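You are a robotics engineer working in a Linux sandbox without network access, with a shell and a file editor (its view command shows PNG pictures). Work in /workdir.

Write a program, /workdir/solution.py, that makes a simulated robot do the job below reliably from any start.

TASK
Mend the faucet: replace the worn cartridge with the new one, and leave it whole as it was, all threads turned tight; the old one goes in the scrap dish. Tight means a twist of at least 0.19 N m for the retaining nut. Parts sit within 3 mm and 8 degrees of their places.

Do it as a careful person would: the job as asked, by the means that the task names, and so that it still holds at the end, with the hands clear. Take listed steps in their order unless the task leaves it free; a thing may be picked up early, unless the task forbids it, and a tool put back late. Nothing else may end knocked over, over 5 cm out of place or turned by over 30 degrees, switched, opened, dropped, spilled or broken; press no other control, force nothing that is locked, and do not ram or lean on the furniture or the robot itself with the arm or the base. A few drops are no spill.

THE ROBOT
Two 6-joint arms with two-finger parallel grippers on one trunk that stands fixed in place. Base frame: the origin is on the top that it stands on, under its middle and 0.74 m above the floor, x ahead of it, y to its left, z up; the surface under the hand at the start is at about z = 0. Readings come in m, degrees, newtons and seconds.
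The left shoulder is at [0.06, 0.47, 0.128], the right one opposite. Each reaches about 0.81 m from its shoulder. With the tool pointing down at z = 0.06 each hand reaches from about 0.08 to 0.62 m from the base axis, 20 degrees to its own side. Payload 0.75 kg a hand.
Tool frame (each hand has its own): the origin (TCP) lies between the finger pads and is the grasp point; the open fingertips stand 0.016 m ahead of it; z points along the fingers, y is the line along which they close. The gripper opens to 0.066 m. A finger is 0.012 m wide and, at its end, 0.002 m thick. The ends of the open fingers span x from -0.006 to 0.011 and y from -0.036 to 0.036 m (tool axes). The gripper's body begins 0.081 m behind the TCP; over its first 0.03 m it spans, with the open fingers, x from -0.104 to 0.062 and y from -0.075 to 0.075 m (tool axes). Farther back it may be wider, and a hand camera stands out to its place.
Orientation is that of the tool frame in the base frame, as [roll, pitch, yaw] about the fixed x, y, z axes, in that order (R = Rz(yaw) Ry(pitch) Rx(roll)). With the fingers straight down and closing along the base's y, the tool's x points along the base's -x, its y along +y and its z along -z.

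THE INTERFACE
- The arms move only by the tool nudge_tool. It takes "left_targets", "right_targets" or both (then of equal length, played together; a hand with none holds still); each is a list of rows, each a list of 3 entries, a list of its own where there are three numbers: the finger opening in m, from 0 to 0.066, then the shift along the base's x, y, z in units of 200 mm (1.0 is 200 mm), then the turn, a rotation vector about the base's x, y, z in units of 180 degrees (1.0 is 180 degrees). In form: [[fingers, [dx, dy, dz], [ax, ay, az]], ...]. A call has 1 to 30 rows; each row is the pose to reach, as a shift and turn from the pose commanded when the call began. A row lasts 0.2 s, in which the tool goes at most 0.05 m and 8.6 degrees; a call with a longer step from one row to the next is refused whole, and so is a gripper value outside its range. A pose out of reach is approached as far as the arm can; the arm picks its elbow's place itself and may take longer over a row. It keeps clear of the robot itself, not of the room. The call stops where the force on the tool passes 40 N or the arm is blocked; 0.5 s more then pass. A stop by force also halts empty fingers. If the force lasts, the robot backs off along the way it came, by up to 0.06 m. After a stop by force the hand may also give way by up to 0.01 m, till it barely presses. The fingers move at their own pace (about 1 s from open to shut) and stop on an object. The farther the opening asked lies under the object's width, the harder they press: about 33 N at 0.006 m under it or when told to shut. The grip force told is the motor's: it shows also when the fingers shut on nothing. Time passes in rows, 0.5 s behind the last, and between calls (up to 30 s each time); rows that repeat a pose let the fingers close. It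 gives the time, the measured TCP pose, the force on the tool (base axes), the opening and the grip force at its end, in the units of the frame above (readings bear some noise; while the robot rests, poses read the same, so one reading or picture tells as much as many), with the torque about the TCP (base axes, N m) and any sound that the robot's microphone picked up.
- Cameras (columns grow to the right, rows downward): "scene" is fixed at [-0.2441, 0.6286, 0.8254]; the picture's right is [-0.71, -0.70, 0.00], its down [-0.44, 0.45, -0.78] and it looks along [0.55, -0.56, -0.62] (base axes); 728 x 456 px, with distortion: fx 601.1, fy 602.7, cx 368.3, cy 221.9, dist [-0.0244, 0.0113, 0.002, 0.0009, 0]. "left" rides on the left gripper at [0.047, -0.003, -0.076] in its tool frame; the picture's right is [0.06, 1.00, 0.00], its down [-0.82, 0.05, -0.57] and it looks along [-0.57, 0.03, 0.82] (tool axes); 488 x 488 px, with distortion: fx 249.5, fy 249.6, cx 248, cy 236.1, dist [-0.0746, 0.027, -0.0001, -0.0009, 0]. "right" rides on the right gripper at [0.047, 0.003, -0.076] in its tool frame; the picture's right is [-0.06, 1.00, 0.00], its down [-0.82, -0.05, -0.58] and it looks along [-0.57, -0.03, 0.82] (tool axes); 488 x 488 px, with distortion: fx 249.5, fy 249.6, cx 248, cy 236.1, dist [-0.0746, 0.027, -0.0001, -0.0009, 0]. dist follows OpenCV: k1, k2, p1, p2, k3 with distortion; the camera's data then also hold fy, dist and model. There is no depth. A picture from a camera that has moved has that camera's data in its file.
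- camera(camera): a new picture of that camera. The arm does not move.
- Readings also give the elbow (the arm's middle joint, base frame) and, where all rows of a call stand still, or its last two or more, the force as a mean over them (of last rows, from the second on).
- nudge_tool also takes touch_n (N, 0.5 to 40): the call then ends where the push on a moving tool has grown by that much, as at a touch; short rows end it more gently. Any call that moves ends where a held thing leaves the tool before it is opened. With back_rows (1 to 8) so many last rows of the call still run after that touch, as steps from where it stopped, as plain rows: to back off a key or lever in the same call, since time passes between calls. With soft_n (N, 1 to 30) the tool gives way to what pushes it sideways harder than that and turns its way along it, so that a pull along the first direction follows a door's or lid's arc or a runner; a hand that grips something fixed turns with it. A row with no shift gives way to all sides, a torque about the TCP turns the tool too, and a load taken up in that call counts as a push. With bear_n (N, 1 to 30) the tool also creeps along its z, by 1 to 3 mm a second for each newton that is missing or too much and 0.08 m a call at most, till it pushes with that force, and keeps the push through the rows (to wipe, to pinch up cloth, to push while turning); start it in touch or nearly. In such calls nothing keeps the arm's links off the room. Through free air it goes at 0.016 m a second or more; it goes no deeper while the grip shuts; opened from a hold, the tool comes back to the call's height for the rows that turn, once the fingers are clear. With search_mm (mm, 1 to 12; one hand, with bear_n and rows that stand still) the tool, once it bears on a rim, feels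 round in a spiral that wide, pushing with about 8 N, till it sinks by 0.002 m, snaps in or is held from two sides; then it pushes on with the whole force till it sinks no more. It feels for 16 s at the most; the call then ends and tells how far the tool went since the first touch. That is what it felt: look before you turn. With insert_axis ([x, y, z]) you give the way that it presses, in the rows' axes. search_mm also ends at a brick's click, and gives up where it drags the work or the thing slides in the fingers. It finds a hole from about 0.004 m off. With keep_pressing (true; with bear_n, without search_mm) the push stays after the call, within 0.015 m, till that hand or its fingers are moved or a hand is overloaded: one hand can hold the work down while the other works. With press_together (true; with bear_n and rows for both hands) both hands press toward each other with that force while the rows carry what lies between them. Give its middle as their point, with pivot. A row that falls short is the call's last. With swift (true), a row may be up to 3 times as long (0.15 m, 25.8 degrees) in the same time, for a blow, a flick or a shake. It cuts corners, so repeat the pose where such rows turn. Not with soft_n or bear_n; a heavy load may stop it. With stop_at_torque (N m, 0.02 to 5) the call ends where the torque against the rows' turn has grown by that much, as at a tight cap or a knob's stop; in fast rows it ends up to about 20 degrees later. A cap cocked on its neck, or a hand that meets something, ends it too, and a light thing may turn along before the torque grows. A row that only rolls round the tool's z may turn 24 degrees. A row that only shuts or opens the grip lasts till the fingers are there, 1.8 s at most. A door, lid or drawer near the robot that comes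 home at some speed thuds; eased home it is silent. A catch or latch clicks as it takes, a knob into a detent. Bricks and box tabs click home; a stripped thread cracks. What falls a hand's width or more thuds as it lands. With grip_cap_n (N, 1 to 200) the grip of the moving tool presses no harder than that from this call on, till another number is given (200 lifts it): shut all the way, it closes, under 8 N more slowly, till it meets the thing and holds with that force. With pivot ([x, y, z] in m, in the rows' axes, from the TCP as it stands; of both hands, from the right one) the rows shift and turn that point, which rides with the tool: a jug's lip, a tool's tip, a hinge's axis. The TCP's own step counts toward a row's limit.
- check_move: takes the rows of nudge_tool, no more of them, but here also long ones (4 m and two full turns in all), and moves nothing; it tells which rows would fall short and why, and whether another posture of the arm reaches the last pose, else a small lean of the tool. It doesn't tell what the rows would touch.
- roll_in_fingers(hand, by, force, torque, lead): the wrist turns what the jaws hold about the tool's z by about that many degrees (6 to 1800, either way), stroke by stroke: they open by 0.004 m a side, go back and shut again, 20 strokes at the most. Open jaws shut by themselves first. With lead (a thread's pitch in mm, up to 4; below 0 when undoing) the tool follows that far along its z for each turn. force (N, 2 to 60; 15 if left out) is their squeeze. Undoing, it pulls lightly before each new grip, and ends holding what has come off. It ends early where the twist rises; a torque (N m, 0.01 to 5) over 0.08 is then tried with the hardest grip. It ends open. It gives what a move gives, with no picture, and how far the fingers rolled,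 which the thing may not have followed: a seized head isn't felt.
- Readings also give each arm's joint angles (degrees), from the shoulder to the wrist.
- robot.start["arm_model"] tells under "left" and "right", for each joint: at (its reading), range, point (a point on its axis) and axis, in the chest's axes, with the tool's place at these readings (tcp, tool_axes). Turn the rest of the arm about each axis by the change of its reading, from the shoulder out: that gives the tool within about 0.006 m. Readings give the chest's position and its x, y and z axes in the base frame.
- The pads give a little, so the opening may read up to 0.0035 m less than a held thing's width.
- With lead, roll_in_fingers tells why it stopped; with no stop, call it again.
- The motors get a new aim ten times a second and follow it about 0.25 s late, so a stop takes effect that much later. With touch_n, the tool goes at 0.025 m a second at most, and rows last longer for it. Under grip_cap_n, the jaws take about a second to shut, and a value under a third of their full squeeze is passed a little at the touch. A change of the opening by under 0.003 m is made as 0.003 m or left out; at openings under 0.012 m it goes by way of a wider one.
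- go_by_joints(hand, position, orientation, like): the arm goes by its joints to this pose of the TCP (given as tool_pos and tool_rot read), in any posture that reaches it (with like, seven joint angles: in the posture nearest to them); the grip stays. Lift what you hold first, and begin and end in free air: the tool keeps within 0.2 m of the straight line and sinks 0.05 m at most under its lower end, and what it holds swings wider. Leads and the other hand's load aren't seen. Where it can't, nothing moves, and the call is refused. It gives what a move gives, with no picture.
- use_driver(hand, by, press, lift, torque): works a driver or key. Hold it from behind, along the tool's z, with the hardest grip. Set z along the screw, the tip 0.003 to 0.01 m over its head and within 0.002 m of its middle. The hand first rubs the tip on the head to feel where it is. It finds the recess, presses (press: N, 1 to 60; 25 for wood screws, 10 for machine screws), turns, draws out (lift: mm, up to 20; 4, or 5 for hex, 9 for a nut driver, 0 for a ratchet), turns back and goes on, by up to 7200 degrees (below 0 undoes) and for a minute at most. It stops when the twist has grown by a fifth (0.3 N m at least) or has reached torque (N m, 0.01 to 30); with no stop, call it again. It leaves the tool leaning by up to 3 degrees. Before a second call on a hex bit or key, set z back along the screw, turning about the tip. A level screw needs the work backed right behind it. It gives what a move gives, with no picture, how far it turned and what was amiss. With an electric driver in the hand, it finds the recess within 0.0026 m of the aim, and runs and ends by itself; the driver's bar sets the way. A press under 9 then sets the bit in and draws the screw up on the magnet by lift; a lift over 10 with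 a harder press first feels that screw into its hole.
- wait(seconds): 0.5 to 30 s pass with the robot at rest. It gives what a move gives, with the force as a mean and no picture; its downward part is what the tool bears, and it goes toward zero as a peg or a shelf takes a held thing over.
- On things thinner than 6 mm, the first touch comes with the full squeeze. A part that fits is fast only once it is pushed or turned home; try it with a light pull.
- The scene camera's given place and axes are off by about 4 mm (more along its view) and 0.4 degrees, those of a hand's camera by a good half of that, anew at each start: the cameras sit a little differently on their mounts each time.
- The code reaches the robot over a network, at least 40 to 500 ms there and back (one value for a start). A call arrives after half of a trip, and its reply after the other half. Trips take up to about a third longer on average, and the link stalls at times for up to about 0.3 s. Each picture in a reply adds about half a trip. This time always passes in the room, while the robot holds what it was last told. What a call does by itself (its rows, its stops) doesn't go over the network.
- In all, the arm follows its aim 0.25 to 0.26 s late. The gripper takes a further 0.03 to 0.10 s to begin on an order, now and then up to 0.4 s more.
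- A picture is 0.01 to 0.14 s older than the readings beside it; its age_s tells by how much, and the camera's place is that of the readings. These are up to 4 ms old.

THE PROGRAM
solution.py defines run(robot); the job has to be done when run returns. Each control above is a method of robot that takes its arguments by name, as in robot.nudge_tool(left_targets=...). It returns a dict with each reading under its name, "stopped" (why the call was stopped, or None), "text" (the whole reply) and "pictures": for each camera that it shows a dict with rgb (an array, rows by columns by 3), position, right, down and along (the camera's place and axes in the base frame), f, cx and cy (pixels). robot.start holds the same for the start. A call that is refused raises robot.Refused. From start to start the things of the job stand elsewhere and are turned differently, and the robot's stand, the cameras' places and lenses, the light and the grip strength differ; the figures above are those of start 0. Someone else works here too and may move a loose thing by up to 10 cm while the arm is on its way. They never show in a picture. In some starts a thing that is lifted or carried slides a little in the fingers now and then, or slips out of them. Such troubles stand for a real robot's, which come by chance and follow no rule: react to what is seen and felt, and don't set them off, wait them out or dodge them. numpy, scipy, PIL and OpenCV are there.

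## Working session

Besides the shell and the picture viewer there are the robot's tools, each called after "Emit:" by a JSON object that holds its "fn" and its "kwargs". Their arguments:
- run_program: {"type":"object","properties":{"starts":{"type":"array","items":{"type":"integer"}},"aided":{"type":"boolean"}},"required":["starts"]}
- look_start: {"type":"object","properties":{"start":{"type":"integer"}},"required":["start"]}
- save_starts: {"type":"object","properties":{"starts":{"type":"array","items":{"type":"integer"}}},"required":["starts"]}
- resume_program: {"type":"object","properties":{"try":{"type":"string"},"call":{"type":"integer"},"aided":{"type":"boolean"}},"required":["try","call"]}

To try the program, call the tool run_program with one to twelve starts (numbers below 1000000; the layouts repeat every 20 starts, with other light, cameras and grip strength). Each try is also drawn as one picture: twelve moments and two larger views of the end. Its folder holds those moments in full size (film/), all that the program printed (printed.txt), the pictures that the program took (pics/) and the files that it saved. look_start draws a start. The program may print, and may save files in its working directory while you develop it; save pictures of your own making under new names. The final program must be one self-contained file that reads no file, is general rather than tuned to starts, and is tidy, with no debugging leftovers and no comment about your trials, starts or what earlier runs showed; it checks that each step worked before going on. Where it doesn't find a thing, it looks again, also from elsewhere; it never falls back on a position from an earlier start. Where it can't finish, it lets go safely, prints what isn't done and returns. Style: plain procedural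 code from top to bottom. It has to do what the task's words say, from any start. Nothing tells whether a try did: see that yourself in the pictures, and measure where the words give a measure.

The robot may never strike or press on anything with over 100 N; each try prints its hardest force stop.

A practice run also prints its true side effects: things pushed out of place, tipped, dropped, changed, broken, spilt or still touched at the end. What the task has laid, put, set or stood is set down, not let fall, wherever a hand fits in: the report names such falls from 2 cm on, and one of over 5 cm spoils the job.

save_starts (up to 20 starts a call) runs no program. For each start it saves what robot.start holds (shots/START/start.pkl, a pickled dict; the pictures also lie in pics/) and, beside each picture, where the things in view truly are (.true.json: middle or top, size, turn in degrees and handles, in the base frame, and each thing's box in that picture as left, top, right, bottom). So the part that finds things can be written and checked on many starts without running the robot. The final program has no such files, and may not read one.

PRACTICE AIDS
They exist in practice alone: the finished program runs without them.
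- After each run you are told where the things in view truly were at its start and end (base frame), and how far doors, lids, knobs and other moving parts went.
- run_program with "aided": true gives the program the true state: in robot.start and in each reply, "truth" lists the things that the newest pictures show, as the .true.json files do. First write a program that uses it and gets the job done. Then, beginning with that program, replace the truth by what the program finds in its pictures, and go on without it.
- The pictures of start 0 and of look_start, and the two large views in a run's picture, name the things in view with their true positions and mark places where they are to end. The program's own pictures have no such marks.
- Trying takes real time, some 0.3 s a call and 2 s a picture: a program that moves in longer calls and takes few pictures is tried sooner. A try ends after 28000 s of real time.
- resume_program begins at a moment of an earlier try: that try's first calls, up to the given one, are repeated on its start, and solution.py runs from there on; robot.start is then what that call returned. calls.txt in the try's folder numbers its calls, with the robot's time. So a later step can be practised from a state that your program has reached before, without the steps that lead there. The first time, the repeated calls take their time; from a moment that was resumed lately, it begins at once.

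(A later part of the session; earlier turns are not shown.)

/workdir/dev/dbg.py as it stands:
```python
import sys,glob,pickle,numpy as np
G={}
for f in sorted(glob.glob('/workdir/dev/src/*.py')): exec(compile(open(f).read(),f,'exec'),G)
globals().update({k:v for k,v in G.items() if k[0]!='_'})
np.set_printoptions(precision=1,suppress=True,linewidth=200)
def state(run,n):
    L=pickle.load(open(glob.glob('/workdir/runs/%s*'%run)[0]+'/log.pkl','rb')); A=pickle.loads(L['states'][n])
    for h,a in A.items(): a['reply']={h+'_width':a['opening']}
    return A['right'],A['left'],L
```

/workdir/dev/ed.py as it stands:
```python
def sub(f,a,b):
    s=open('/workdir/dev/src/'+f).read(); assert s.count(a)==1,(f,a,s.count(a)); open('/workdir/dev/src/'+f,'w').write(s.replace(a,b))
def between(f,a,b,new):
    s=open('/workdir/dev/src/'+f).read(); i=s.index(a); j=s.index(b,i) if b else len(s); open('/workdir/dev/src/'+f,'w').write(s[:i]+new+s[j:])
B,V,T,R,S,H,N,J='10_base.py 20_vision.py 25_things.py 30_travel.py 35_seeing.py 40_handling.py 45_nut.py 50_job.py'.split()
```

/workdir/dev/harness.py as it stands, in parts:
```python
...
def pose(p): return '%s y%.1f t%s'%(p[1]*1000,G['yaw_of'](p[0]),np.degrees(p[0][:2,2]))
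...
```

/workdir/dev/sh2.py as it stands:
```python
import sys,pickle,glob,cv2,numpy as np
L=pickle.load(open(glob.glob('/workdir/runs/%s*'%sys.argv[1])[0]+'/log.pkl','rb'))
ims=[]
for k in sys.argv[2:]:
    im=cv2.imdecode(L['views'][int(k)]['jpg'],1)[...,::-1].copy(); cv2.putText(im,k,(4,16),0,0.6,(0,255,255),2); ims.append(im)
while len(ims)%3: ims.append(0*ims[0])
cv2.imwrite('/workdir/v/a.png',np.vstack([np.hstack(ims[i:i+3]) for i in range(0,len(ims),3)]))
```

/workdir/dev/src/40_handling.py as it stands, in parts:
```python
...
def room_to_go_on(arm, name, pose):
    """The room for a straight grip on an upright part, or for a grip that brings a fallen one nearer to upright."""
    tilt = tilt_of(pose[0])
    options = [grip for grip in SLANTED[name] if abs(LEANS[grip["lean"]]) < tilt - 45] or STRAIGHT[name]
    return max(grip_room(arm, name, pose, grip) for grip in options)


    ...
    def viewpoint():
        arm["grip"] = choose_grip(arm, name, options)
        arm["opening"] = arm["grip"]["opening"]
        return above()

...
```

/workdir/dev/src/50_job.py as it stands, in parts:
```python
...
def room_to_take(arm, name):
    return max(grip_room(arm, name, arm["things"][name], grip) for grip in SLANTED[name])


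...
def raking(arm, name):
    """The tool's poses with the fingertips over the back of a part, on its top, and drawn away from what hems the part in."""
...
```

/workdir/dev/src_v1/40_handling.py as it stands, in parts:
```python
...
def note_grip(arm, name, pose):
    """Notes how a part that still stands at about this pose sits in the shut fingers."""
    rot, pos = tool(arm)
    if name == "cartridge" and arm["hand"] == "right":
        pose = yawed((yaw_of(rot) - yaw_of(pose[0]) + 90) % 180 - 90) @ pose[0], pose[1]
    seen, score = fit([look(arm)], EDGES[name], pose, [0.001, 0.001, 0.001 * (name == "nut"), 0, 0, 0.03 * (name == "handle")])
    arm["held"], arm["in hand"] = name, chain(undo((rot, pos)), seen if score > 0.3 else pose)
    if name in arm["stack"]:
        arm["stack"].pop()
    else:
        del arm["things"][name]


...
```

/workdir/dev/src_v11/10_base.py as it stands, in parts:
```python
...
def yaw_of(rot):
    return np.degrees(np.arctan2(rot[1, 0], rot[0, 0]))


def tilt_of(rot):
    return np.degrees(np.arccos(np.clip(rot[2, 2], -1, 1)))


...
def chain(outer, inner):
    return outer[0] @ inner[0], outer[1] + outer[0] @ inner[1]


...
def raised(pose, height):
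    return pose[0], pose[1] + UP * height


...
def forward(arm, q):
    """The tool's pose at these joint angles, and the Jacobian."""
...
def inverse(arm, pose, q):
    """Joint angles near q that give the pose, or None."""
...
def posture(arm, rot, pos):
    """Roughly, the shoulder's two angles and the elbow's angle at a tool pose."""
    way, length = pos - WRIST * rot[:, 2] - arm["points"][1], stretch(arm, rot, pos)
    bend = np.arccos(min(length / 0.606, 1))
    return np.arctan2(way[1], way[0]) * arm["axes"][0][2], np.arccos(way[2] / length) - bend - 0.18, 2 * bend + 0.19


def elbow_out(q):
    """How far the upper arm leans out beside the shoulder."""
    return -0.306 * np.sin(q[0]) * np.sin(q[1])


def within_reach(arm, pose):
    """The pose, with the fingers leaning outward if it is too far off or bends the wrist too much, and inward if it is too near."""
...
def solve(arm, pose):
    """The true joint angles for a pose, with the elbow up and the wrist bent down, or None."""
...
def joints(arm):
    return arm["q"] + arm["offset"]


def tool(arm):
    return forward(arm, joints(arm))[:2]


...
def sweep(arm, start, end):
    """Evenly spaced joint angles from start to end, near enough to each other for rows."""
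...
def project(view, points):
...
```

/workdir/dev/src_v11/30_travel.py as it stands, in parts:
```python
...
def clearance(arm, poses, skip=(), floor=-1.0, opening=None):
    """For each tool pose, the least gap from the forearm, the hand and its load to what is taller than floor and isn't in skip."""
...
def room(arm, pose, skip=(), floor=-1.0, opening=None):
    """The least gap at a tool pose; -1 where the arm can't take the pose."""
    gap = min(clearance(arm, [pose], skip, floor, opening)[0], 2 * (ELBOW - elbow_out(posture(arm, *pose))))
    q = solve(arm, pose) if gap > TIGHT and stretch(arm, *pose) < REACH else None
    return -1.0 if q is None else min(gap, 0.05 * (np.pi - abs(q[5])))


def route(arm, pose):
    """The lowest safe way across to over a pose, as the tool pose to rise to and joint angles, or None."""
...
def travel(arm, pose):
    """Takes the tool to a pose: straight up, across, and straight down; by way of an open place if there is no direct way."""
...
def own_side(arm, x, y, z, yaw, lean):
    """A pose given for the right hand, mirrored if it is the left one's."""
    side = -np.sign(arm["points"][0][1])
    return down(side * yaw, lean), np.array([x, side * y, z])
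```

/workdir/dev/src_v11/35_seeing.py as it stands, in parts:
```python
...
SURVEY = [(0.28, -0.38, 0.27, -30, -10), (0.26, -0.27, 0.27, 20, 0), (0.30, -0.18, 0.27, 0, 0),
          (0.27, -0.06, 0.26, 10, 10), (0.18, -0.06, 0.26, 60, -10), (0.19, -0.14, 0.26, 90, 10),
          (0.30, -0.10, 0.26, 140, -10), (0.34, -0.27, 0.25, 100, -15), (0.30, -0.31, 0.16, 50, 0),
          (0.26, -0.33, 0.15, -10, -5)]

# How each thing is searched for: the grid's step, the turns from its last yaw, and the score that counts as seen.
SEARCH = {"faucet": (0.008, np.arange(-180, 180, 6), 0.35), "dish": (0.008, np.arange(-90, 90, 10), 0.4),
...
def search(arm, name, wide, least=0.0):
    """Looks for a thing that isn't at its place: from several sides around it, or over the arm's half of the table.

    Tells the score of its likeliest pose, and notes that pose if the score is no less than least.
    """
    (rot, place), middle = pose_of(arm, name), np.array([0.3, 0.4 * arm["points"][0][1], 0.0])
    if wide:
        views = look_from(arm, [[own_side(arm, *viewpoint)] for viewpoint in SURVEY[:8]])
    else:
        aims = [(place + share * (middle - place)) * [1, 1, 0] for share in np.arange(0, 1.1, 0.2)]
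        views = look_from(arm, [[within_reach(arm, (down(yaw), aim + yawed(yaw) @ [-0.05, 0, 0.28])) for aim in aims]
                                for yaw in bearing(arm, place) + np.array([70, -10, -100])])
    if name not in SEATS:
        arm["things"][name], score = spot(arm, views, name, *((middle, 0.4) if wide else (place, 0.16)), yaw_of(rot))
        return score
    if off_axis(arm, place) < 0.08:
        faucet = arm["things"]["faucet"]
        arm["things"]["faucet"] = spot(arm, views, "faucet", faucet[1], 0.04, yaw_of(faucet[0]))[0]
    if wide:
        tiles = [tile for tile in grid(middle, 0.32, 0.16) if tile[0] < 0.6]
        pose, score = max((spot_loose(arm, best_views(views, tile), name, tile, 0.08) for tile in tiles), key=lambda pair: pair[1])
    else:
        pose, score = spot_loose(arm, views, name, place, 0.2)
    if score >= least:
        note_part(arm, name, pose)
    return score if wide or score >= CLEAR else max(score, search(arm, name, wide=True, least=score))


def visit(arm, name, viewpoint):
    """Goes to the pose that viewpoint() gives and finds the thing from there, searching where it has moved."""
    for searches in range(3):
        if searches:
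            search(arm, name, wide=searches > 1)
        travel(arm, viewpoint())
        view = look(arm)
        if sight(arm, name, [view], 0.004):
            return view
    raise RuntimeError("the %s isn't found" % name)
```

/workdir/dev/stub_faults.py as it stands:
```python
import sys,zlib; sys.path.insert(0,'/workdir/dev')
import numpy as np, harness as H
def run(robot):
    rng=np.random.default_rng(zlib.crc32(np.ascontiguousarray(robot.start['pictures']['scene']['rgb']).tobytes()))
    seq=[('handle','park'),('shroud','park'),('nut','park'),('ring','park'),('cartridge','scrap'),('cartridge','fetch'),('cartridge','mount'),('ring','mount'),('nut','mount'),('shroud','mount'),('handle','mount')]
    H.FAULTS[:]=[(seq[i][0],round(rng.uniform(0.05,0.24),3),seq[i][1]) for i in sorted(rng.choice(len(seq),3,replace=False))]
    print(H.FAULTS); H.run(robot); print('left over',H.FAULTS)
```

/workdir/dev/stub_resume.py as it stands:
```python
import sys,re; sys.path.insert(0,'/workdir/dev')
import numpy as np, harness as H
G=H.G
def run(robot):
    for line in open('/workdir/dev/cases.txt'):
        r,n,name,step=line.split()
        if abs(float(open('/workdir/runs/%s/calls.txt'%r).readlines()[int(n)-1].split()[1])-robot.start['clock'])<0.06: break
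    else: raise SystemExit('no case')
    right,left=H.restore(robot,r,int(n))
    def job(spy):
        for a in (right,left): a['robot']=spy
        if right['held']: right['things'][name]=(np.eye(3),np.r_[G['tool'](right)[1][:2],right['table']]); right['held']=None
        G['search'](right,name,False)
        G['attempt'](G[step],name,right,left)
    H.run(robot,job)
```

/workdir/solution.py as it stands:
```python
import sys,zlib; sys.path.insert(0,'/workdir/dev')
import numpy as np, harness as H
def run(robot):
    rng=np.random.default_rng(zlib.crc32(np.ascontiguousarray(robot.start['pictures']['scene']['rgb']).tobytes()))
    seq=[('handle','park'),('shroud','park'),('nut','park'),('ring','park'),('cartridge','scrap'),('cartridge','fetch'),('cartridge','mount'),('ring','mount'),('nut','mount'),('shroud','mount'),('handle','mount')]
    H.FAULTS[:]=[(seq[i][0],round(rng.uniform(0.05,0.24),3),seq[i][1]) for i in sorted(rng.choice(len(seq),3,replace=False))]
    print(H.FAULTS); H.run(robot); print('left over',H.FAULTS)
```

```bash
cd /workdir/dev; grep "T scrap dish" -B8 ../runs/077_start201/log.txt | grep -v "fit#\|scan#" | cut -c1-170 | head -40; cat > t39.py <<'E'
from dbg import *
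a,Lf,L=state('077_start201',481)
a['things']['handle']=state('077_start201',482)[0]['things']['handle']
a=state('077_start201',482)[0]
for k,p in a['things'].items(): print(k,p[1]*1000,yaw_of(p[0]),tilt_of(p[0]))
st=raking(a,'handle'); print([(p[1]*1000,yaw_of(p[0]),tilt_of(p[0])) for p in st], [room(a,p,['handle'],0) for p in st])
goal=raised(st[0],0.03); here=tool(a); print(here[1]*1000,np.degrees(joints(a)),np.degrees(solve(a,goal)))
for height in max(here[1][2], goal[1][2]) + np.arange(0, 0.3, 0.03):
    oh,ot=[within_reach(a,(rot,np.r_[pos[:2],height])) for rot,pos in (here,goal)]
    s,e=inverse(a,oh,joints(a)),solve(a,ot)
    if s is None or e is None: print(height,s,e); continue
    path=sweep(a,s,e); print('%.3f'%height,'%.4f'%clearance(a,[forward(a,q)[:2] for q in [s]+path]).min(),'%.3f'%max(map(elbow_out,path)))
print(room_to_take(a,'handle'))
E
python t39.py; python sh2.py 077_start201 $(grep "fit#" ../runs/077_start201/log.txt | grep "^ 482" | head -1 | sed 's/.*v\[\([0-9]*\)\].*/\1/')
```

```text
 461    settle([ 119.5 -219.9   22.7] y16.5 t[0. 0.]) ->  [ 119.1 -219.6   23.1] y16.7 t[-0.3 -0.3] F[-2.4 -1.5 -1.5] Mz -0.03 w 54.9
 462    fingers(0) -> 0.0282 [ 119.2 -219.7   23.4] y16.7 t[-0.3 -0.4] F[-0.3 -0.5  0.6] Mz -0.04 w 28.2
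 464        H faucet handle below TCP 3.8 tilt 0 z 0.029 w 28.2 
 464    lift_clear() ->  [ 119.2 -220.8   52.8] y17.1 t[-0.2 -0.4] F[ 0.4 -0.1 -6.4] Mz 0.07 w 28.2
 464   mount() right
 464        T faucet handle [0.234, -0.234, 0.012] -128.0 84 [-0.011, 0.035]
 464        T worn cartridge [0.266, -0.334, 0.046] -140.0 0 [0.004, 0.088]
 464        T scrap dish [0.274, -0.342, 0.014] -76.0 0 [0.0, 0.028]
table [0.  0.  3.6] 0.0 0.0
robot [0.  0.  3.6] 0.0 0.0
side walls [0.  0.  3.6] 0.0 0.0
faucet [ 223.2 -123.9    2.8] -44.054272758887144 2.4148365394514667e-06
dish [ 254.  -323.3    3.6] -76.7110450656258 8.537736462515939e-07
card [485.2   5.5   3.6] -82.95985312030368 8.537736462515939e-07
wall behind the card [485.2   5.5   3.6] 0.0 0.0
scrap [ 251.  -324.1    7.6] -143.0023222619826 0.0
handle [ 193.2 -238.2   17.5] -129.7609576392592 84.0
[(array([ 211.2, -251. ,   63.2]), np.float64(59.99999999999997), np.float64(162.81126614607533)), (array([ 200. , -244.5,   43.2]), np.float64(59.99999999999997), np.float64(162.81126614607533)), (array([ 165.3, -224.5,   34.2]), np.float64(59.99999999999997), np.float64(162.81126614607533))] [np.float64(0.017090863483067122), np.float64(0.012502410681644151), np.float64(0.02747858605113882)]AttributeError: 'NoneType' object has no attribute 'degrees'

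The above exception was the direct cause of the following exception:

Traceback (most recent call last):
  File "/workdir/dev/t39.py", line 7, in <module>
    goal=raised(st[0],0.03); here=tool(a); print(here[1]*1000,np.degrees(joints(a)),np.degrees(solve(a,goal)))
                                                                                    ~~~~~~~~~~^^^^^^^^^^^^^^^
TypeError: loop of ufunc does not support argument 0 of type NoneType which has no callable degrees method
```

```bash
cd /workdir; for f in runs/*/log.txt; do grep -h -A3 "STOP stopped.*left the tool" $f | grep "Mishap" | sed 's/.*Mishap: //' ; done | sort | uniq -c; echo; cat runs/0{52,64,75}*/printed.txt | grep Mishap | sort | uniq -c; ls runs/*/log.txt | wc -l
```

```text
      3 the cartridge slipped in the fingers.
      1 the fingers slide on the nut.
      1 the handle slipped in the fingers.
      5 the nut slipped in the fingers.
      1 the right arm was stopped (stopped in row 14 (right hand): the held thing left the tool; the commanded pose is now the measured one).
      1 the right arm was stopped (stopped in row 15 (right hand): the held thing left the tool; the commanded pose is now the measured one).
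      3 the ring slipped in the fingers.
      2 the shroud slipped in the fingers.

      3 Mishap: the cartridge slipped in the fingers.
      1 Mishap: the handle doesn't stand where it was put.
      2 Mishap: the handle slipped in the fingers.
      1 Mishap: the nut doesn't go onto its seat.
      3 Mishap: the nut slipped in the fingers.
      2 Mishap: the right arm was stopped (it falls short).
      2 Mishap: the ring doesn't go onto its seat.
      3 Mishap: there is no room to get at the cartridge.
      2 Mishap: there is no room to take the cartridge.
      7 Mishap: there is no room to take the handle.
146
```

```bash
cd /workdir/dev; cat > e78.py <<'E'
from ed import *
sub(R,'''    """The least gap at a tool pose; -1 where the arm can't take the pose."""
''','''    """The least gap at a tool pose; -1 where the arm can't take the pose or can't come down to it."""
''')
sub(R,'''    return -1.0 if q is None else min(gap, 0.05 * (np.pi - abs(q[5])))
''','''    if q is None or solve(arm, within_reach(arm, raised(pose, max(0.16 - pose[1][2], 0)))) is None:
        return -1.0
    return min(gap, 0.05 * (np.pi - abs(q[5])))
''')
sub(S,'''          (0.26, -0.33, 0.15, -10, -5)]
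''','''          (0.26, -0.33, 0.15, -10, -5)]
BEHIND = (0.14, -0.27, 0.27, 180, 10)
''')
sub(S,'''for viewpoint in SURVEY[:8]])''','''for viewpoint in SURVEY[:8] + [BEHIND]])''')
sub(S,'''        travel(arm, viewpoint())
''','''        if name in arm["stack"]:
            break
        travel(arm, viewpoint())
''')
sub(S,'''"the %s isn't found" % name''','''"the %s isn't where it seemed to be" % name''')
E
PYTHONPATH=. python e78.py; printf "077_start197 84 shroud take_off\n077_start201 469 handle put_on\n" > cases.txt; cp stub_resume.py ../solution.py
```

```text
(no output)
```

Emit:
{"fn": "resume_program", "kwargs": {"try": "077_start197", "call": 84, "aided": true}}

```text
start 197: the program ran to its end; ended at 1683 s after 703 calls; force stops 0; side effects: none; picture: runs/078_start197/film.png
truly, at the start (base frame, m): faucet body middle [0.21, 0.063, 0.065], turned -83.0 degrees; new cartridge middle [0.236, 0.241, 0.042], turned -111.0 degrees; chrome shroud middle [0.216, 0.014, 0.143], turned -83.0 degrees; faucet handle middle [0.212, 0.042, 0.189], turned -83.0 degrees; worn cartridge middle [0.216, 0.014, 0.147], turned -83.0 degrees; scrap dish top [0.27, -0.34, 0.004], turned -71.0 degrees; faucet leaflet middle [0.487, -0.018, 0.133], turned -88.0 degrees; scrap dish middle [0.27, -0.34, 0.014], turned -71.0 degrees
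truly, at the end (base frame, m): faucet body middle [0.21, 0.063, 0.065], turned -83.0 degrees; new cartridge middle [0.236, 0.241, 0.042], turned -111.0 degrees; chrome shroud middle [-0.059, -0.326, 0.017], turned -111.0 degrees; retaining nut middle [0.216, 0.014, 0.14], turned -83.0 degrees; faucet handle middle [0.22, -0.132, 0.019], turned -114.0 degrees; worn cartridge middle [0.216, 0.014, 0.147], turned -83.0 degrees; scrap dish top [0.27, -0.34, 0.004], turned -71.0 degrees; scrap dish middle [0.27, -0.34, 0.014], turned -71.0 degrees; faucet leaflet middle [0.487, -0.018, 0.133], turned -88.0 degrees
Mishap: the shroud isn't between the fingers.
Mishap: the shroud isn't where it seemed to be.
Mishap: the shroud isn't where it seemed to be.
Mishap: there is no room to take the shroud.
Mishap: the shroud isn't where it seemed to be.
Mishap: the left hand finds no free way.
Mishap: there is no room to get at the shroud.
FAILED RuntimeError('the tries with the shroud keep failing')
calls 787 real 1605 s
```

Emit:
{"fn": "resume_program", "kwargs": {"try": "077_start201", "call": 469, "aided": true}}

```text
start 201: the program ran to its end; ended at 1593 s after 297 calls; force stops 0; side effects: none; picture: runs/079_start201/film.png
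truly, at the start (base frame, m): faucet body middle [0.2, -0.093, 0.065], turned -45.0 degrees; new cartridge middle [0.275, 0.202, 0.042], turned -104.0 degrees; chrome shroud middle [0.236, -0.128, 0.143], turned -45.0 degrees; faucet handle middle [0.215, -0.108, 0.189], turned -45.0 degrees; worn cartridge middle [0.236, -0.128, 0.147], turned -45.0 degrees; scrap dish top [0.263, -0.327, 0.004], turned -77.0 degrees; scrap dish middle [0.263, -0.327, 0.014], turned -77.0 degrees
truly, at the end (base frame, m): faucet body middle [0.2, -0.093, 0.065], turned -45.0 degrees; new cartridge middle [0.236, -0.128, 0.147], turned -44.0 degrees; chrome shroud middle [0.236, -0.127, 0.143], turned -44.0 degrees; faucet handle middle [0.215, -0.108, 0.189], turned -44.0 degrees; worn cartridge middle [0.266, -0.334, 0.046], turned -140.0 degrees; scrap dish middle [0.274, -0.342, 0.014], turned -76.0 degrees; faucet leaflet middle [0.496, -0.003, 0.133], turned -83.0 degrees
Mishap: there is no room to get at the handle.
calls 766 real 730 s
```

```bash
cd /workdir; grep -v "fit#\|travel" runs/078_start197/log.txt | awk '!/scan#/ || ($0 ~ /\] [0-9]+ (0\.[6-9]|1\.)/) || ($0 ~ /\[ *-[0-9.]+ +-3/)' | cut -c1-170 | head -70; cd dev; python sh2.py 078_start197 3 12
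```

```text
  84  search(shroud, False) right
  92   search(shroud) right
 114  rake(shroud) left
 115   fingers(0) -> 0 [299.1 421.9 282.7] y-179.7 t[ 0.7 -0.2] F[ 2.3 -0.5  2.1] Mz 0.01 w 0.0
 119     SIGHT shroud  1 True 0.83
 125   settle([179.5  77.8 117.1] y-90.0 t[32.4 -0. ]) ->  [179.9  77.8 116.4] y-90.0 t[32.4  0.4] F[-0.6  2.8 -0.7] Mz 0.05 w 0.0
 129   lower([179.5  77.8  97.1] y-90.0 t[32.4 -0. ], 0.003) -> -0.00299 [179.4  77.2  94.1] y-90.3 t[32.2 -0.3] F[-0.2 -2.   2.9] Mz -0.02 w 0.0
 131   lift_clear(faucet) ->  [128.2  77.3 225.9] y-90.6 t[32.4 -0.4] F[-0.1  0.2 -5.1] Mz 0.04 w 0.0
 132   fingers(0.066) -> 0.0654 [127.9  77.5 227.7] y-90.4 t[32.3 -0.3] F[-1.1  0.5 -4.3] Mz -0.01 w 65.4
 132   search(shroud) left
 142    search(shroud) left
 163       scan#91 v[19, 20, 21, 22, 23, 24, 25, 26] 47 0.60 [214.9  11.7   0.3] y-83.9 t[0. 0.] 1.1s
 163       scan#97 v[24, 25, 23] 40 0.18 [-60.3 -30.7  34.3] y180.0 t[0. 0.] 0.1s
 166  fetch(shroud) left
 166   pick(shroud) left
 169      SIGHT shroud  1 True 0.41
 172      SIGHT shroud  2 False 0.32
 172  !! Mishap: the shroud isn't between the fingers.
 172  free_hand() left
 174   fingers(0.066) -> 0.0654 [218.8  15.2 144.7] y88.2 t[  6.  -23.5] F[-0.2 -0.7  0.2] Mz 0.08 w 65.4
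 175  search(shroud) left
 183     scan#166 v[30, 31, 32] 47 0.88 [214.8  11.6   0.3] y-83.8 t[0. 0.] 0.5s
 183   search(shroud) left
 204      scan#180 v[39, 40, 38] 40 0.22 [-61.  -30.4  34.3] y180.0 t[0. 0.] 0.1s
 206  search(shroud) right
 227  rake(shroud) right
 228   fingers(0) -> 0 [ 338.6 -270.5  247.8] y-80.3 t[  2.4 -14.7] F[3.8 3.3 2. ] Mz 0.05 w 0.0
 231     SIGHT shroud  1 False 0.36
 231   search(shroud) right
 239    search(shroud) right
 262     SIGHT shroud  1 False 0.37
 262   search(shroud) right
 286     SIGHT shroud  1 False 0.44
 286  !! Mishap: the shroud isn't where it seemed to be.
 286  free_hand() right
 288   fingers(0.066) -> 0.066 [ 521.1 -556.3  120. ] y-137.2 t[ 22.4 -24.4] F[-5.3  0.9 -2.1] Mz 0.03 w 66.0
 289  search(shroud) right
 298   search(shroud) right
 318      scan#608 v[84, 83, 82] 35 0.27 [376.7 -55.3  30.9] y-136.2 t[-41.3 -39.7] 0.1s
 320  search(shroud) left
 340     scan#618 v[95, 96, 94] 40 0.21 [-88.  -30.7  34.3] y180.0 t[0. 0.] 0.1s
 343  rake(shroud) left
 344   fingers(0) -> 0 [299.5 420.3 278.7] y-179.9 t[0.  0.1] F[ 4.5 -1.7  3.8] Mz 0.00 w 0.0
 347     SIGHT shroud  1 True 0.45
 350   settle([117.2  13.2  89.3] y-150.0 t[0. 0.]) ->  [117.6  13.2  90.8] y-149.9 t[-0.2 -0.3] F[ 0.6 -3.7  0.4] Mz -0.05 w 0.0
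 354   lower([117.2  13.2  69.3] y-150.0 t[0. 0.], 0.003) -> -0.003158 [117.   13.8  66.2] y-150.0 t[-0.  -0.2] F[ 0.  -2.2  3.5] Mz 0.00 w 0.0
 357   lift_clear(faucet) ->  [ 89.9  60.6 223.5] y-150.2 t[0.  0.4] F[-0.2  6.6 -4.5] Mz -0.04 w 0.0
 358   fingers(0.066) -> 0.066 [ 89.8  61.  225.3] y-150.2 t[0.1 0.5] F[-1.   8.8 -4. ] Mz -0.04 w 66.0
 358   search(shroud) left
 367    search(shroud) left
 388       scan#697 v[104, 105, 106, 107, 108, 109, 110, 111] 47 0.60 [214.7  11.7   0.3] y-83.9 t[0. 0.] 0.9s
 388       scan#701 v[109, 110, 108] 40 0.16 [-87.1 -31.2   0.3] y0.0 t[0. 0.] 0.1s
 388       scan#703 v[109, 110, 108] 40 0.19 [-87.4 -30.7  34.3] y180.0 t[0. 0.] 0.1s
 391  fetch(shroud) left
 391   pick(shroud) left
 394      SIGHT shroud  1 False 0.30
 394    search(shroud) left
 402       scan#775 v[114, 115, 116] 47 0.86 [215.1  11.4   0.3] y-83.7 t[0. 0.] 0.4s
 402     search(shroud) left
 424        scan#791 v[123, 124, 122] 40 0.17 [-88.3 -31.7   0.3] y0.0 t[0. 0.] 0.1s
 424        scan#793 v[123, 124, 122] 40 0.21 [-87.8 -31.2  34.3] y180.0 t[0. 0.] 0.1s
 427      SIGHT shroud  1 False 0.29
 427    search(shroud) left
 447       scan#877 v[133, 134, 132] 40 0.19 [-87.5 -30.5  34.3] y180.0 t[0. 0.] 0.1s
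 450      SIGHT shroud  1 False 0.33
 450  !! Mishap: the shroud isn't where it seemed to be.
 450  free_hand() left
 452   fingers(0.066) -> 0.066 [215.7  11.  198.6] y119.9 t[ 16.8 -28.5] F[-0.1 -1.1 -0.1] Mz -0.03 w 66.0
 453  search(shroud) left
 473     scan#965 v[143, 144, 142] 40 0.20 [-60.2 -31.   34.3] y180.0 t[0. 0.] 0.1s
```

View /workdir/v/a.png

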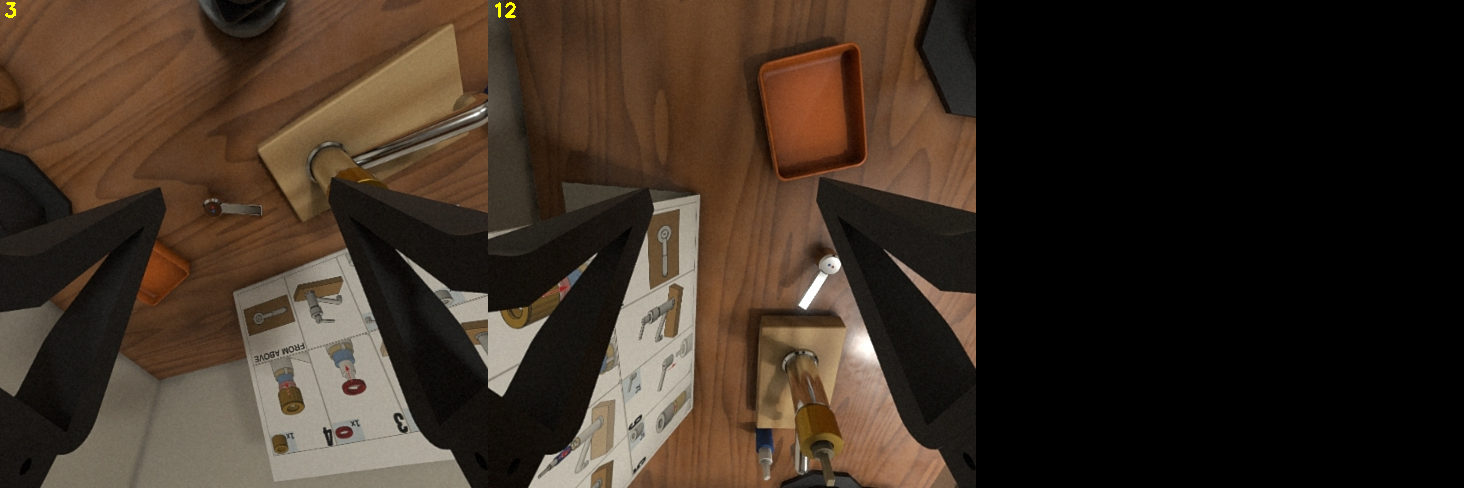

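```bash
cd /workdir/dev; cat > t40.py <<'E'
from dbg import *
a,Lf,L=state('077_start197',112)
v=dict(L['views'][5])
for vp in [(0.14,-0.27,0.27,180,10),(0.14,-0.22,0.27,180,10),(0.1,-0.2,0.27,180,0),(0.12,-0.2,0.27,200,0),(0.16,-0.22,0.27,190,0),(0.2,-0.27,0.27,180,0),(0.05,-0.2,0.27,200,0),(0.12,-0.22,0.27,200,-10)]:
    p=own_side(a,*vp); q=solve(a,p)
    v['rot'],v['pos']=chain(p,a['camera'])
    print(vp,'%.3f'%room(a,p),None if q is None else np.degrees(q),'%.3f'%elbow_out(posture(a,*p)),bool(route(a,p)),[project(v,np.array(x)).astype(int).tolist() for x in ([-0.06,-0.33,0.02],[-0.06,-0.2,0.02],[-0.06,-0.1,0.02])])
for x,y in [(-0.059,-0.326),(-0.06,-0.25),(-0.06,-0.15),(0,-0.3),(0.05,-0.3)]:
    a['things']['shroud']=(np.eye(3),np.array([x,y,a['table']]))
    print(x,y,room_to_take(a,'shroud'),room_to_go_on(a,'shroud',a['things']['shroud']))
E
python t40.py
```

```text
(0.14, -0.27, 0.27, 180, 10) -1.000 [  60.1  -23.9  106.2    8.8  102.6 -118.3] 0.106 True [[290, 208], [211, 212], [152, 216]]
(0.14, -0.22, 0.27, 180, 10) 0.024 [  65.3  -15.6   99.1    9.2  100.5 -113.3] 0.073 True [[321, 207], [241, 211], [181, 214]]
(0.1, -0.2, 0.27, 180, 0) 0.008 [ 81.6 -15.9  98.9  -0.   97.1 -98.5] 0.081 True [[338, 220], [254, 224], [190, 227]]
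(0.12, -0.2, 0.27, 200, 0) 0.017 [  77.5  -15.2   98.2   -0.    97.  -122.6] 0.077 True [[292, 249], [215, 231], [151, 215]]
(0.16, -0.22, 0.27, 190, 0) 0.011 [  68.2  -16.6   99.5   -0.    97.1 -121.9] 0.079 True [[297, 259], [221, 252], [161, 247]]
(0.2, -0.27, 0.27, 180, 0) -1.000 [  55.   -21.3  103.5   -0.    97.7 -125.1] 0.089 True [[290, 270], [217, 273], [163, 275]]
(0.05, -0.2, 0.27, 200, 0) 0.001 [  92.1  -16.4   99.3   -0.    97.1 -107.9] 0.085 True [[310, 214], [226, 191], [155, 173]]
(0.12, -0.22, 0.27, 200, -10) -1.000 [  83.4  -22.2  104.8   -9.    92.8 -117.4] 0.113 True [[283, 281], [204, 261], [140, 244]]
-0.059 -0.326 0.047489526153594065 0.013644790662315338
-0.06 -0.25 0.09733129811062748 0.07388907320904063
-0.06 -0.15 0.08865207943528715 0.04990908859979538
0 -0.3 0.040463999411584635 -1.0
0.05 -0.3 0.03522382634737909 -1.0
```

```bash
cd /workdir/dev; sed -i 's/for vp in \[.*\]:$/for vp in [(0.14,-0.19,0.27,190,15),(0.13,-0.2,0.27,195,15),(0.12,-0.2,0.27,195,20)]:/' t40.py; python t40.py | head -3; sed -i 's/^BEHIND = .*/BEHIND = (0.13, -0.2, 0.27, 195, 15)/' src/35_seeing.py
```

```text
(0.14, -0.19, 0.27, 190, 15) 0.050 [  65.6   -7.8   92.1   12.7  103.9 -122.3] 0.035 True [[315, 200], [237, 193], [174, 188]]
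(0.13, -0.2, 0.27, 195, 15) 0.047 [  67.    -9.6   94.    12.1  104.6 -125.9] 0.045 True [[299, 198], [221, 187], [156, 177]]
(0.12, -0.2, 0.27, 195, 20) 0.047 [  66.3   -8.4   93.8   16.2  106.8 -125.7] 0.039 True [[301, 176], [220, 164], [152, 154]]
```

Emit:
{"fn": "resume_program", "kwargs": {"try": "077_start197", "call": 84, "aided": true}}

```text
start 197: the program ran to its end; ended at 209 s after 50 calls; force stops 0; side effects: none; picture: runs/080_start197/film.png
truly, at the start (base frame, m): faucet body middle [0.21, 0.063, 0.065], turned -83.0 degrees; new cartridge middle [0.236, 0.241, 0.042], turned -111.0 degrees; chrome shroud middle [0.216, 0.014, 0.143], turned -83.0 degrees; faucet handle middle [0.212, 0.042, 0.189], turned -83.0 degrees; worn cartridge middle [0.216, 0.014, 0.147], turned -83.0 degrees; scrap dish top [0.27, -0.34, 0.004], turned -71.0 degrees; faucet leaflet middle [0.487, -0.018, 0.133], turned -88.0 degrees; scrap dish middle [0.27, -0.34, 0.014], turned -71.0 degrees
truly, at the end (base frame, m): faucet body middle [0.21, 0.063, 0.065], turned -83.0 degrees; new cartridge middle [0.236, 0.241, 0.042], turned -111.0 degrees; chrome shroud middle [0.108, -0.258, 0.017], turned 179.0 degrees; retaining nut middle [0.216, 0.014, 0.14], turned -83.0 degrees; faucet handle middle [0.22, -0.132, 0.019], turned -114.0 degrees; worn cartridge middle [0.216, 0.014, 0.147], turned -83.0 degrees; scrap dish middle [0.27, -0.34, 0.014], turned -71.0 degrees; faucet leaflet middle [0.487, -0.018, 0.133], turned -88.0 degrees
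calls 134 real 98 s
```

```bash
cd /workdir; cp -r dev/src dev/src_v12; cp dev/stub_faults.py solution.py
```

```text
(no output)
```

Emit:
{"fn": "run_program", "kwargs": {"starts": [202,203,204,205,214,215], "aided": true}}

```text
start 202: the program ran to its end; ended at 1020 s after 417 calls; force stops 0; side effects: none; picture: runs/081_start202/film.png
truly, at the start (base frame, m): faucet body middle [0.144, -0.015, 0.065], turned -83.0 degrees; new cartridge middle [0.242, 0.255, 0.042], turned -89.0 degrees; chrome shroud middle [0.15, -0.064, 0.143], turned -83.0 degrees; faucet handle middle [0.147, -0.036, 0.189], turned -83.0 degrees; worn cartridge middle [0.15, -0.064, 0.147], turned -83.0 degrees; scrap dish top [0.259, -0.313, 0.004], turned -73.0 degrees; scrap dish middle [0.259, -0.313, 0.014], turned -73.0 degrees; faucet leaflet middle [0.484, 0.002, 0.133], turned -98.0 degrees
truly, at the end (base frame, m): faucet body middle [0.144, -0.015, 0.065], turned -83.0 degrees; new cartridge middle [0.242, 0.255, 0.042], turned -89.0 degrees; chrome shroud middle [0.15, -0.064, 0.143], turned -83.0 degrees; faucet handle middle [0.462, -0.459, 0.01], turned 124.0 degrees; worn cartridge middle [0.15, -0.064, 0.147], turned -83.0 degrees; scrap dish top [0.256, -0.328, 0.004], turned -71.0 degrees; scrap dish middle [0.256, -0.328, 0.014], turned -71.0 degrees
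[('handle', 0.14, 'park'), ('cartridge', 0.129, 'scrap'), ('nut', 0.102, 'mount')]
Mishap: the handle slipped in the fingers.
Mishap: there is no room to take the handle.
Mishap: the right hand finds no free way.
Mishap: the right hand finds no free way.
Mishap: the right hand finds no free way.
Mishap: the left hand finds no free way.
Mishap: the right hand finds no free way.
Stopped, because the tries with the handle keep failing. Not done: take the handle off, take the shroud off, take the nut off, take the ring off, put the worn cartridge in the dish, put the cartridge on, put the ring on, put the nut on, put the shroud on, put the handle on.
calls 417 real 1693 s
left over [('cartridge', 0.129, 'scrap'), ('nut', 0.102, 'mount')]

start 203: the program ran to its end; ended at 1257 s after 599 calls; force stops 0; side effects: none; picture: runs/081_start203/film.png
truly, at the start (base frame, m): faucet body middle [0.236, 0.026, 0.065], turned -69.0 degrees; new cartridge middle [0.349, 0.214, 0.042], turned -100.0 degrees; chrome shroud middle [0.253, -0.021, 0.143], turned -69.0 degrees; faucet handle middle [0.243, 0.006, 0.189], turned -69.0 degrees; worn cartridge middle [0.253, -0.021, 0.147], turned -69.0 degrees; scrap dish top [0.358, -0.317, 0.004], turned -75.0 degrees; scrap dish middle [0.358, -0.317, 0.014], turned -75.0 degrees; faucet leaflet middle [0.6, -0.022, 0.133], turned -91.0 degrees
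truly, at the end (base frame, m): faucet body middle [0.236, 0.026, 0.065], turned -69.0 degrees; new cartridge middle [0.253, -0.021, 0.147], turned -71.0 degrees; chrome shroud middle [0.253, -0.021, 0.143], turned -69.0 degrees; faucet handle middle [0.243, 0.006, 0.189], turned -70.0 degrees; worn cartridge middle [0.359, -0.318, 0.046], turned -153.0 degrees; scrap dish top [0.358, -0.317, 0.004], turned -75.0 degrees; scrap dish middle [0.358, -0.317, 0.014], turned -75.0 degrees
[('ring', 0.128, 'park'), ('cartridge', 0.087, 'fetch'), ('handle', 0.18, 'mount')]
Mishap: the ring slipped in the fingers.
Mishap: the cartridge slipped in the fingers.
Mishap: the handle slipped in the fingers.
The faucet is mended.
calls 599 real 1090 s
left over []

start 204: the program ran to its end; ended at 891 s after 526 calls; force stops 0; side effects: none; picture: runs/081_start204/film.png
truly, at the start (base frame, m): faucet body middle [0.224, 0.029, 0.065], turned -162.0 degrees; new cartridge middle [0.253, 0.204, 0.042], turned -69.0 degrees; chrome shroud middle [0.177, 0.014, 0.143], turned -162.0 degrees; faucet handle middle [0.204, 0.022, 0.189], turned -162.0 degrees; worn cartridge middle [0.177, 0.014, 0.147], turned -162.0 degrees; scrap dish top [0.282, -0.329, 0.004], turned -91.0 degrees; scrap dish middle [0.282, -0.329, 0.014], turned -91.0 degrees; faucet leaflet middle [0.515, -0.004, 0.133], turned -88.0 degrees
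truly, at the end (base frame, m): faucet body middle [0.224, 0.029, 0.065], turned -162.0 degrees; new cartridge middle [0.177, 0.014, 0.147], turned -162.0 degrees; chrome shroud middle [0.176, 0.014, 0.143], turned 38.0 degrees; retaining nut middle [0.177, 0.014, 0.14], turned 135.0 degrees; faucet handle middle [0.204, 0.023, 0.189], turned -162.0 degrees; worn cartridge middle [0.285, -0.329, 0.046], turned -147.0 degrees; scrap dish top [0.282, -0.329, 0.004], turned -91.0 degrees; scrap dish middle [0.282, -0.329, 0.014], turned -91.0 degrees
[('nut', 0.195, 'park'), ('ring', 0.123, 'mount'), ('shroud', 0.051, 'mount')]
Mishap: the nut slipped in the fingers.
Mishap: the ring slipped in the fingers.
Mishap: the shroud slipped in the fingers.
The faucet is mended.
calls 526 real 742 s
left over []

start 205: the program ran to its end; ended at 1520 s after 722 calls; force stops 0; side effects: none; picture: runs/081_start205/film.png
truly, at the start (base frame, m): faucet body middle [0.2, -0.072, 0.065], turned -69.0 degrees; new cartridge middle [0.281, 0.153, 0.042], turned -69.0 degrees; chrome shroud middle [0.219, -0.118, 0.143], turned -69.0 degrees; faucet handle middle [0.208, -0.091, 0.189], turned -69.0 degrees; worn cartridge middle [0.219, -0.118, 0.147], turned -69.0 degrees; scrap dish top [0.259, -0.388, 0.004], turned -70.0 degrees; scrap dish middle [0.259, -0.388, 0.014], turned -70.0 degrees
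truly, at the end (base frame, m): faucet body middle [0.2, -0.072, 0.065], turned -69.0 degrees; new cartridge middle [0.218, -0.118, 0.147], turned -68.0 degrees; chrome shroud middle [0.219, -0.119, 0.143], turned -78.0 degrees; faucet handle middle [0.208, -0.091, 0.189], turned -68.0 degrees; worn cartridge middle [0.259, -0.389, 0.046], turned 21.0 degrees; scrap dish top [0.259, -0.388, 0.004], turned -70.0 degrees; scrap dish middle [0.259, -0.388, 0.014], turned -70.0 degrees
[('cartridge', 0.147, 'scrap'), ('ring', 0.08, 'mount'), ('handle', 0.194, 'mount')]
Mishap: the cartridge slipped in the fingers.
Mishap: the ring slipped in the fingers.
Mishap: the handle slipped in the fingers.
The faucet is mended.
calls 722 real 1363 s
left over []

start 214: the program ran to its end; ended at 1219 s after 600 calls; force stops 0; side effects: none; picture: runs/081_start214/film.png
truly, at the start (base frame, m): faucet body middle [0.232, -0.071, 0.065], turned -74.0 degrees; new cartridge middle [0.355, 0.231, 0.042], turned -110.0 degrees; chrome shroud middle [0.246, -0.119, 0.143], turned -74.0 degrees; faucet handle middle [0.238, -0.091, 0.189], turned -74.0 degrees; worn cartridge middle [0.246, -0.119, 0.147], turned -74.0 degrees; scrap dish top [0.4, -0.312, 0.004], turned -73.0 degrees; scrap dish middle [0.4, -0.312, 0.014], turned -73.0 degrees
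truly, at the end (base frame, m): faucet body middle [0.232, -0.071, 0.065], turned -74.0 degrees; new cartridge middle [0.246, -0.118, 0.147], turned 106.0 degrees; chrome shroud middle [0.245, -0.119, 0.143], turned 67.0 degrees; faucet handle middle [0.238, -0.091, 0.189], turned -74.0 degrees; worn cartridge middle [0.403, -0.313, 0.046], turned -156.0 degrees; scrap dish top [0.4, -0.312, 0.004], turned -73.0 degrees; scrap dish middle [0.4, -0.312, 0.014], turned -73.0 degrees
[('shroud', 0.121, 'park'), ('cartridge', 0.174, 'mount'), ('nut', 0.113, 'mount')]
Mishap: the shroud slipped in the fingers.
Mishap: the cartridge slipped in the fingers.
Mishap: the cartridge doesn't go onto its seat.
Mishap: the nut slipped in the fingers.
The faucet is mended.
calls 600 real 927 s
left over []

start 215: the program ran to its end; ended at 1820 s after 900 calls; force stops 1, the hardest at 51 N; side effects: none; picture: runs/081_start215/film.png
truly, at the start (base frame, m): faucet body middle [0.145, -0.081, 0.065], turned -96.0 degrees; new cartridge middle [0.172, 0.2, 0.042], turned -95.0 degrees; chrome shroud middle [0.14, -0.131, 0.143], turned -96.0 degrees; faucet handle middle [0.143, -0.102, 0.189], turned -96.0 degrees; worn cartridge middle [0.14, -0.131, 0.147], turned -96.0 degrees; scrap dish top [0.199, -0.302, 0.004], turned -109.0 degrees; scrap dish middle [0.199, -0.302, 0.014], turned -109.0 degrees; faucet leaflet middle [0.396, -0.037, 0.133], turned -87.0 degrees
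truly, at the end (base frame, m): faucet body middle [0.148, -0.08, 0.065], turned -97.0 degrees; new cartridge middle [0.142, -0.13, 0.147], turned -98.0 degrees; chrome shroud middle [0.143, -0.129, 0.143], turned -97.0 degrees; faucet handle middle [0.146, -0.101, 0.189], turned -98.0 degrees; worn cartridge middle [0.206, -0.288, 0.046], turned -129.0 degrees; scrap dish top [0.199, -0.302, 0.004], turned -109.0 degrees; scrap dish middle [0.199, -0.302, 0.014], turned -109.0 degrees; faucet leaflet middle [0.396, -0.037, 0.133], turned -87.0 degrees
[('nut', 0.208, 'park'), ('ring', 0.112, 'mount'), ('nut', 0.231, 'mount')]
Mishap: the handle slipped in the fingers.
Mishap: the handle slipped in the fingers.
Mishap: the nut slipped in the fingers.
Mishap: the ring slipped in the fingers.
Mishap: the nut slipped in the fingers.
Mishap: there is no room to get at the nut.
Mishap: there is no room to get at the nut.
Mishap: there is no room to get at the nut.
Mishap: the fingers don't shut on the nut.
The faucet is mended.
calls 900 real 1634 s
left over []
```

```bash
cd /workdir; grep -v "fit#\|travel\|scan#" runs/081_start202/log.txt | sed -n '/slip of the handle/,$p' | cut -c1-180 | head -80
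```

```text
  55         STOP injected slip of the handle
  55  !! Mishap: the handle slipped in the fingers.
  55  free_hand() right
  57   fingers(0.066) -> 0.0661 [ 137.1 -240.9  229.9] y-49.0 t[-2.5 -6.6] F[0.2 0.2 1.7] Mz 0.13 w 66.1
  58  search(handle) right
  66   search(handle) right
  89  fetch(handle) right
  89   pick(handle) right
  93      SIGHT handle  1 True 1.12
  96      SIGHT handle  2 True 1.16
  98    settle([ 309.  -428.4   20.2] y64.7 t[ 5.5 11.7]) ->  [ 309.  -428.8   19.8] y64.9 t[ 5.3 11.3] F[ 1.3 -0.7 -3.3] Mz 0.03 w 54.9
  99    fingers(0) -> 0.0308 [ 309.2 -428.3   19.9] y64.9 t[ 5.4 11.7] F[2.8 0.8 0.2] Mz -0.08 w 30.8
 101    lift_clear() ->  [ 309.  -428.3   49.3] y64.6 t[ 5.4 11.7] F[-0.8 -0.9 -6.1] Mz 0.02 w 30.8
 101   set_down([ 380.  -440.    30.1] y-150.4 t[0. 0.]) right
 108    lower([ 381.9 -439.6   21.4] y-149.6 t[-16.9  -9.9], 0.003) -> -0.00109 [ 383.  -439.4   20.3] y-149.7 t[-17.1  -9.7] F[4.5 0.8 9.1] Mz 0.05 w 30.8
 110    fingers(0.055) -> 0.0546 [ 382.1 -439.    20.9] y-149.8 t[-17.3  -9.5] F[-3.5 -0.9 -0.9] Mz -0.05 w 54.6
 111    lift_clear(handle) ->  [ 381.8 -439.    66.9] y-150.2 t[-17.6  -9.5] F[-0.5 -0.8 -5.3] Mz -0.08 w 54.6
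 111  fetch(handle) right
 111   pick(handle) right
 116      SIGHT handle  1 True 1.03
 119      SIGHT handle  2 True 1.14
 124    settle([ 375.9 -442.6   24.4] y29.2 t[28.7 16.1]) ->  [ 375.2 -441.4   24.5] y30.3 t[28.2 16.7] F[-2.9  2.5 -1.7] Mz -0.05 w 54.6
 125    fingers(0) -> 0.0249 [ 377.6 -442.    26.2] y30.2 t[28.7 16.7] F[1.3 0.5 2. ] Mz -0.03 w 24.9
 127    lift_clear() ->  [ 377.4 -443.    56.2] y30.4 t[28.7 16.4] F[ 0.4  1.  -6.4] Mz -0.04 w 24.9
 131       H faucet handle below TCP 35.1 tilt 98 z -0.001 w 24.9 
 132       H faucet handle below TCP 33.8 tilt 89 z -0.001 w 24.9 SLID
 133       H faucet handle below TCP 28.3 tilt 73 z -0.01 w 24.9 SLID
 134       H faucet handle below TCP 22.2 tilt 54 z -0.02 w 24.9 SLID
 135       H faucet handle below TCP 16.6 tilt 41 z -0.025 w 24.9 SLID
 136       H faucet handle below TCP 10.9 tilt 30 z -0.029 w 24.9 SLID
 136   set_down([ 440.  -440.     2.1] y124.5 t[0. 0.]) right
 141    lower([ 437.2 -436.    17.5] y124.5 t[ 26.6 -38.7], 0.003) -> 0.003948 [ 438.8 -436.3   21.5] y123.6 t[ 27.  -38.7] F[-0.5  2.2  7.8] Mz -0.04 w 24.9
 143    fingers(0.055) -> 0.0549 [ 438.9 -436.4   21.6] y123.7 t[ 27.1 -38.7] F[ 0.2  0.5 -1.3] Mz -0.03 w 54.9
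 144    lift_clear(handle) ->  [ 438.4 -437.3   79.2] y123.5 t[ 27.2 -38.9] F[-0.7 -1.1 -6.9] Mz 0.09 w 54.9
 144   search(handle) right
 152  fetch(handle) right
 152   pick(handle) right
 155      SIGHT handle  1 False 0.37
 155    search(handle) right
 166      SIGHT handle  1 False 0.31
 166    search(handle) right
 189  !! Mishap: there is no room to take the handle.
 189  free_hand() right
 191   fingers(0.066) -> 0.0658 [ 130.7 -202.4  268.6] y15.1 t[-13.3  -4.7] F[-3.1 -6.8 -5.8] Mz -0.04 w 65.8
 192  search(handle) right
 200   search(handle) right
 226  search(handle) left
 252  fetch(handle) right
 252   pick(handle) right
 252  !! Mishap: the right hand finds no free way.
 252  free_hand() right
 254   fingers(0.066) -> 0.0658 [ 301.1 -420.5  281.1] y179.5 t[0.3 0.2] F[4.6 0.6 2.7] Mz -0.07 w 65.8
 255  search(handle) right
 281  search(handle) left
 307  fetch(handle) right
 307   pick(handle) right
 307  !! Mishap: the right hand finds no free way.
 307  free_hand() right
 309   fingers(0.066) -> 0.0658 [ 301.2 -420.1  279.9] y179.7 t[0.3 0.1] F[5.9 0.2 4.9] Mz -0.06 w 65.8
 310  search(handle) right
 317   search(handle) right
 343  search(handle) left
 369  fetch(handle) right
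 369   pick(handle) right
 369  !! Mishap: the right hand finds no free way.
 369  free_hand() right
 371   fingers(0.066) -> 0.0658 [ 302.1 -421.   280.3] y179.5 t[0.5 0.4] F[6.2 0.7 5. ] Mz -0.10 w 65.8
 372  search(handle) right
 380  fetch(handle) left
 380   pick(handle) left
 380  !! Mishap: the left hand finds no free way.
 380  free_hand() left
 382   fingers(0.066) -> 0.0661 [298.  421.1 279.6] y-179.6 t[-0.1  0.1] F[-4.7  1.3 -3.5] Mz 0.14 w 66.1
 383  search(handle) left
 409  fetch(handle) right
 409   pick(handle) right
 409  !! Mishap: the right hand finds no free way.
 409  !! Stopped, because the tries with the handle keep failing. Not done: take the handle off, take the shroud off, take the nut off, take the ring off, put the worn cartridge in
 409  free_hand() left
 411   fingers(0.066) -> 0.0661 [299.1 420.1 280.3] y179.7 t[-0.1  0.1] F[-4.7  1.5 -4.3] Mz -0.02 w 66.1
```

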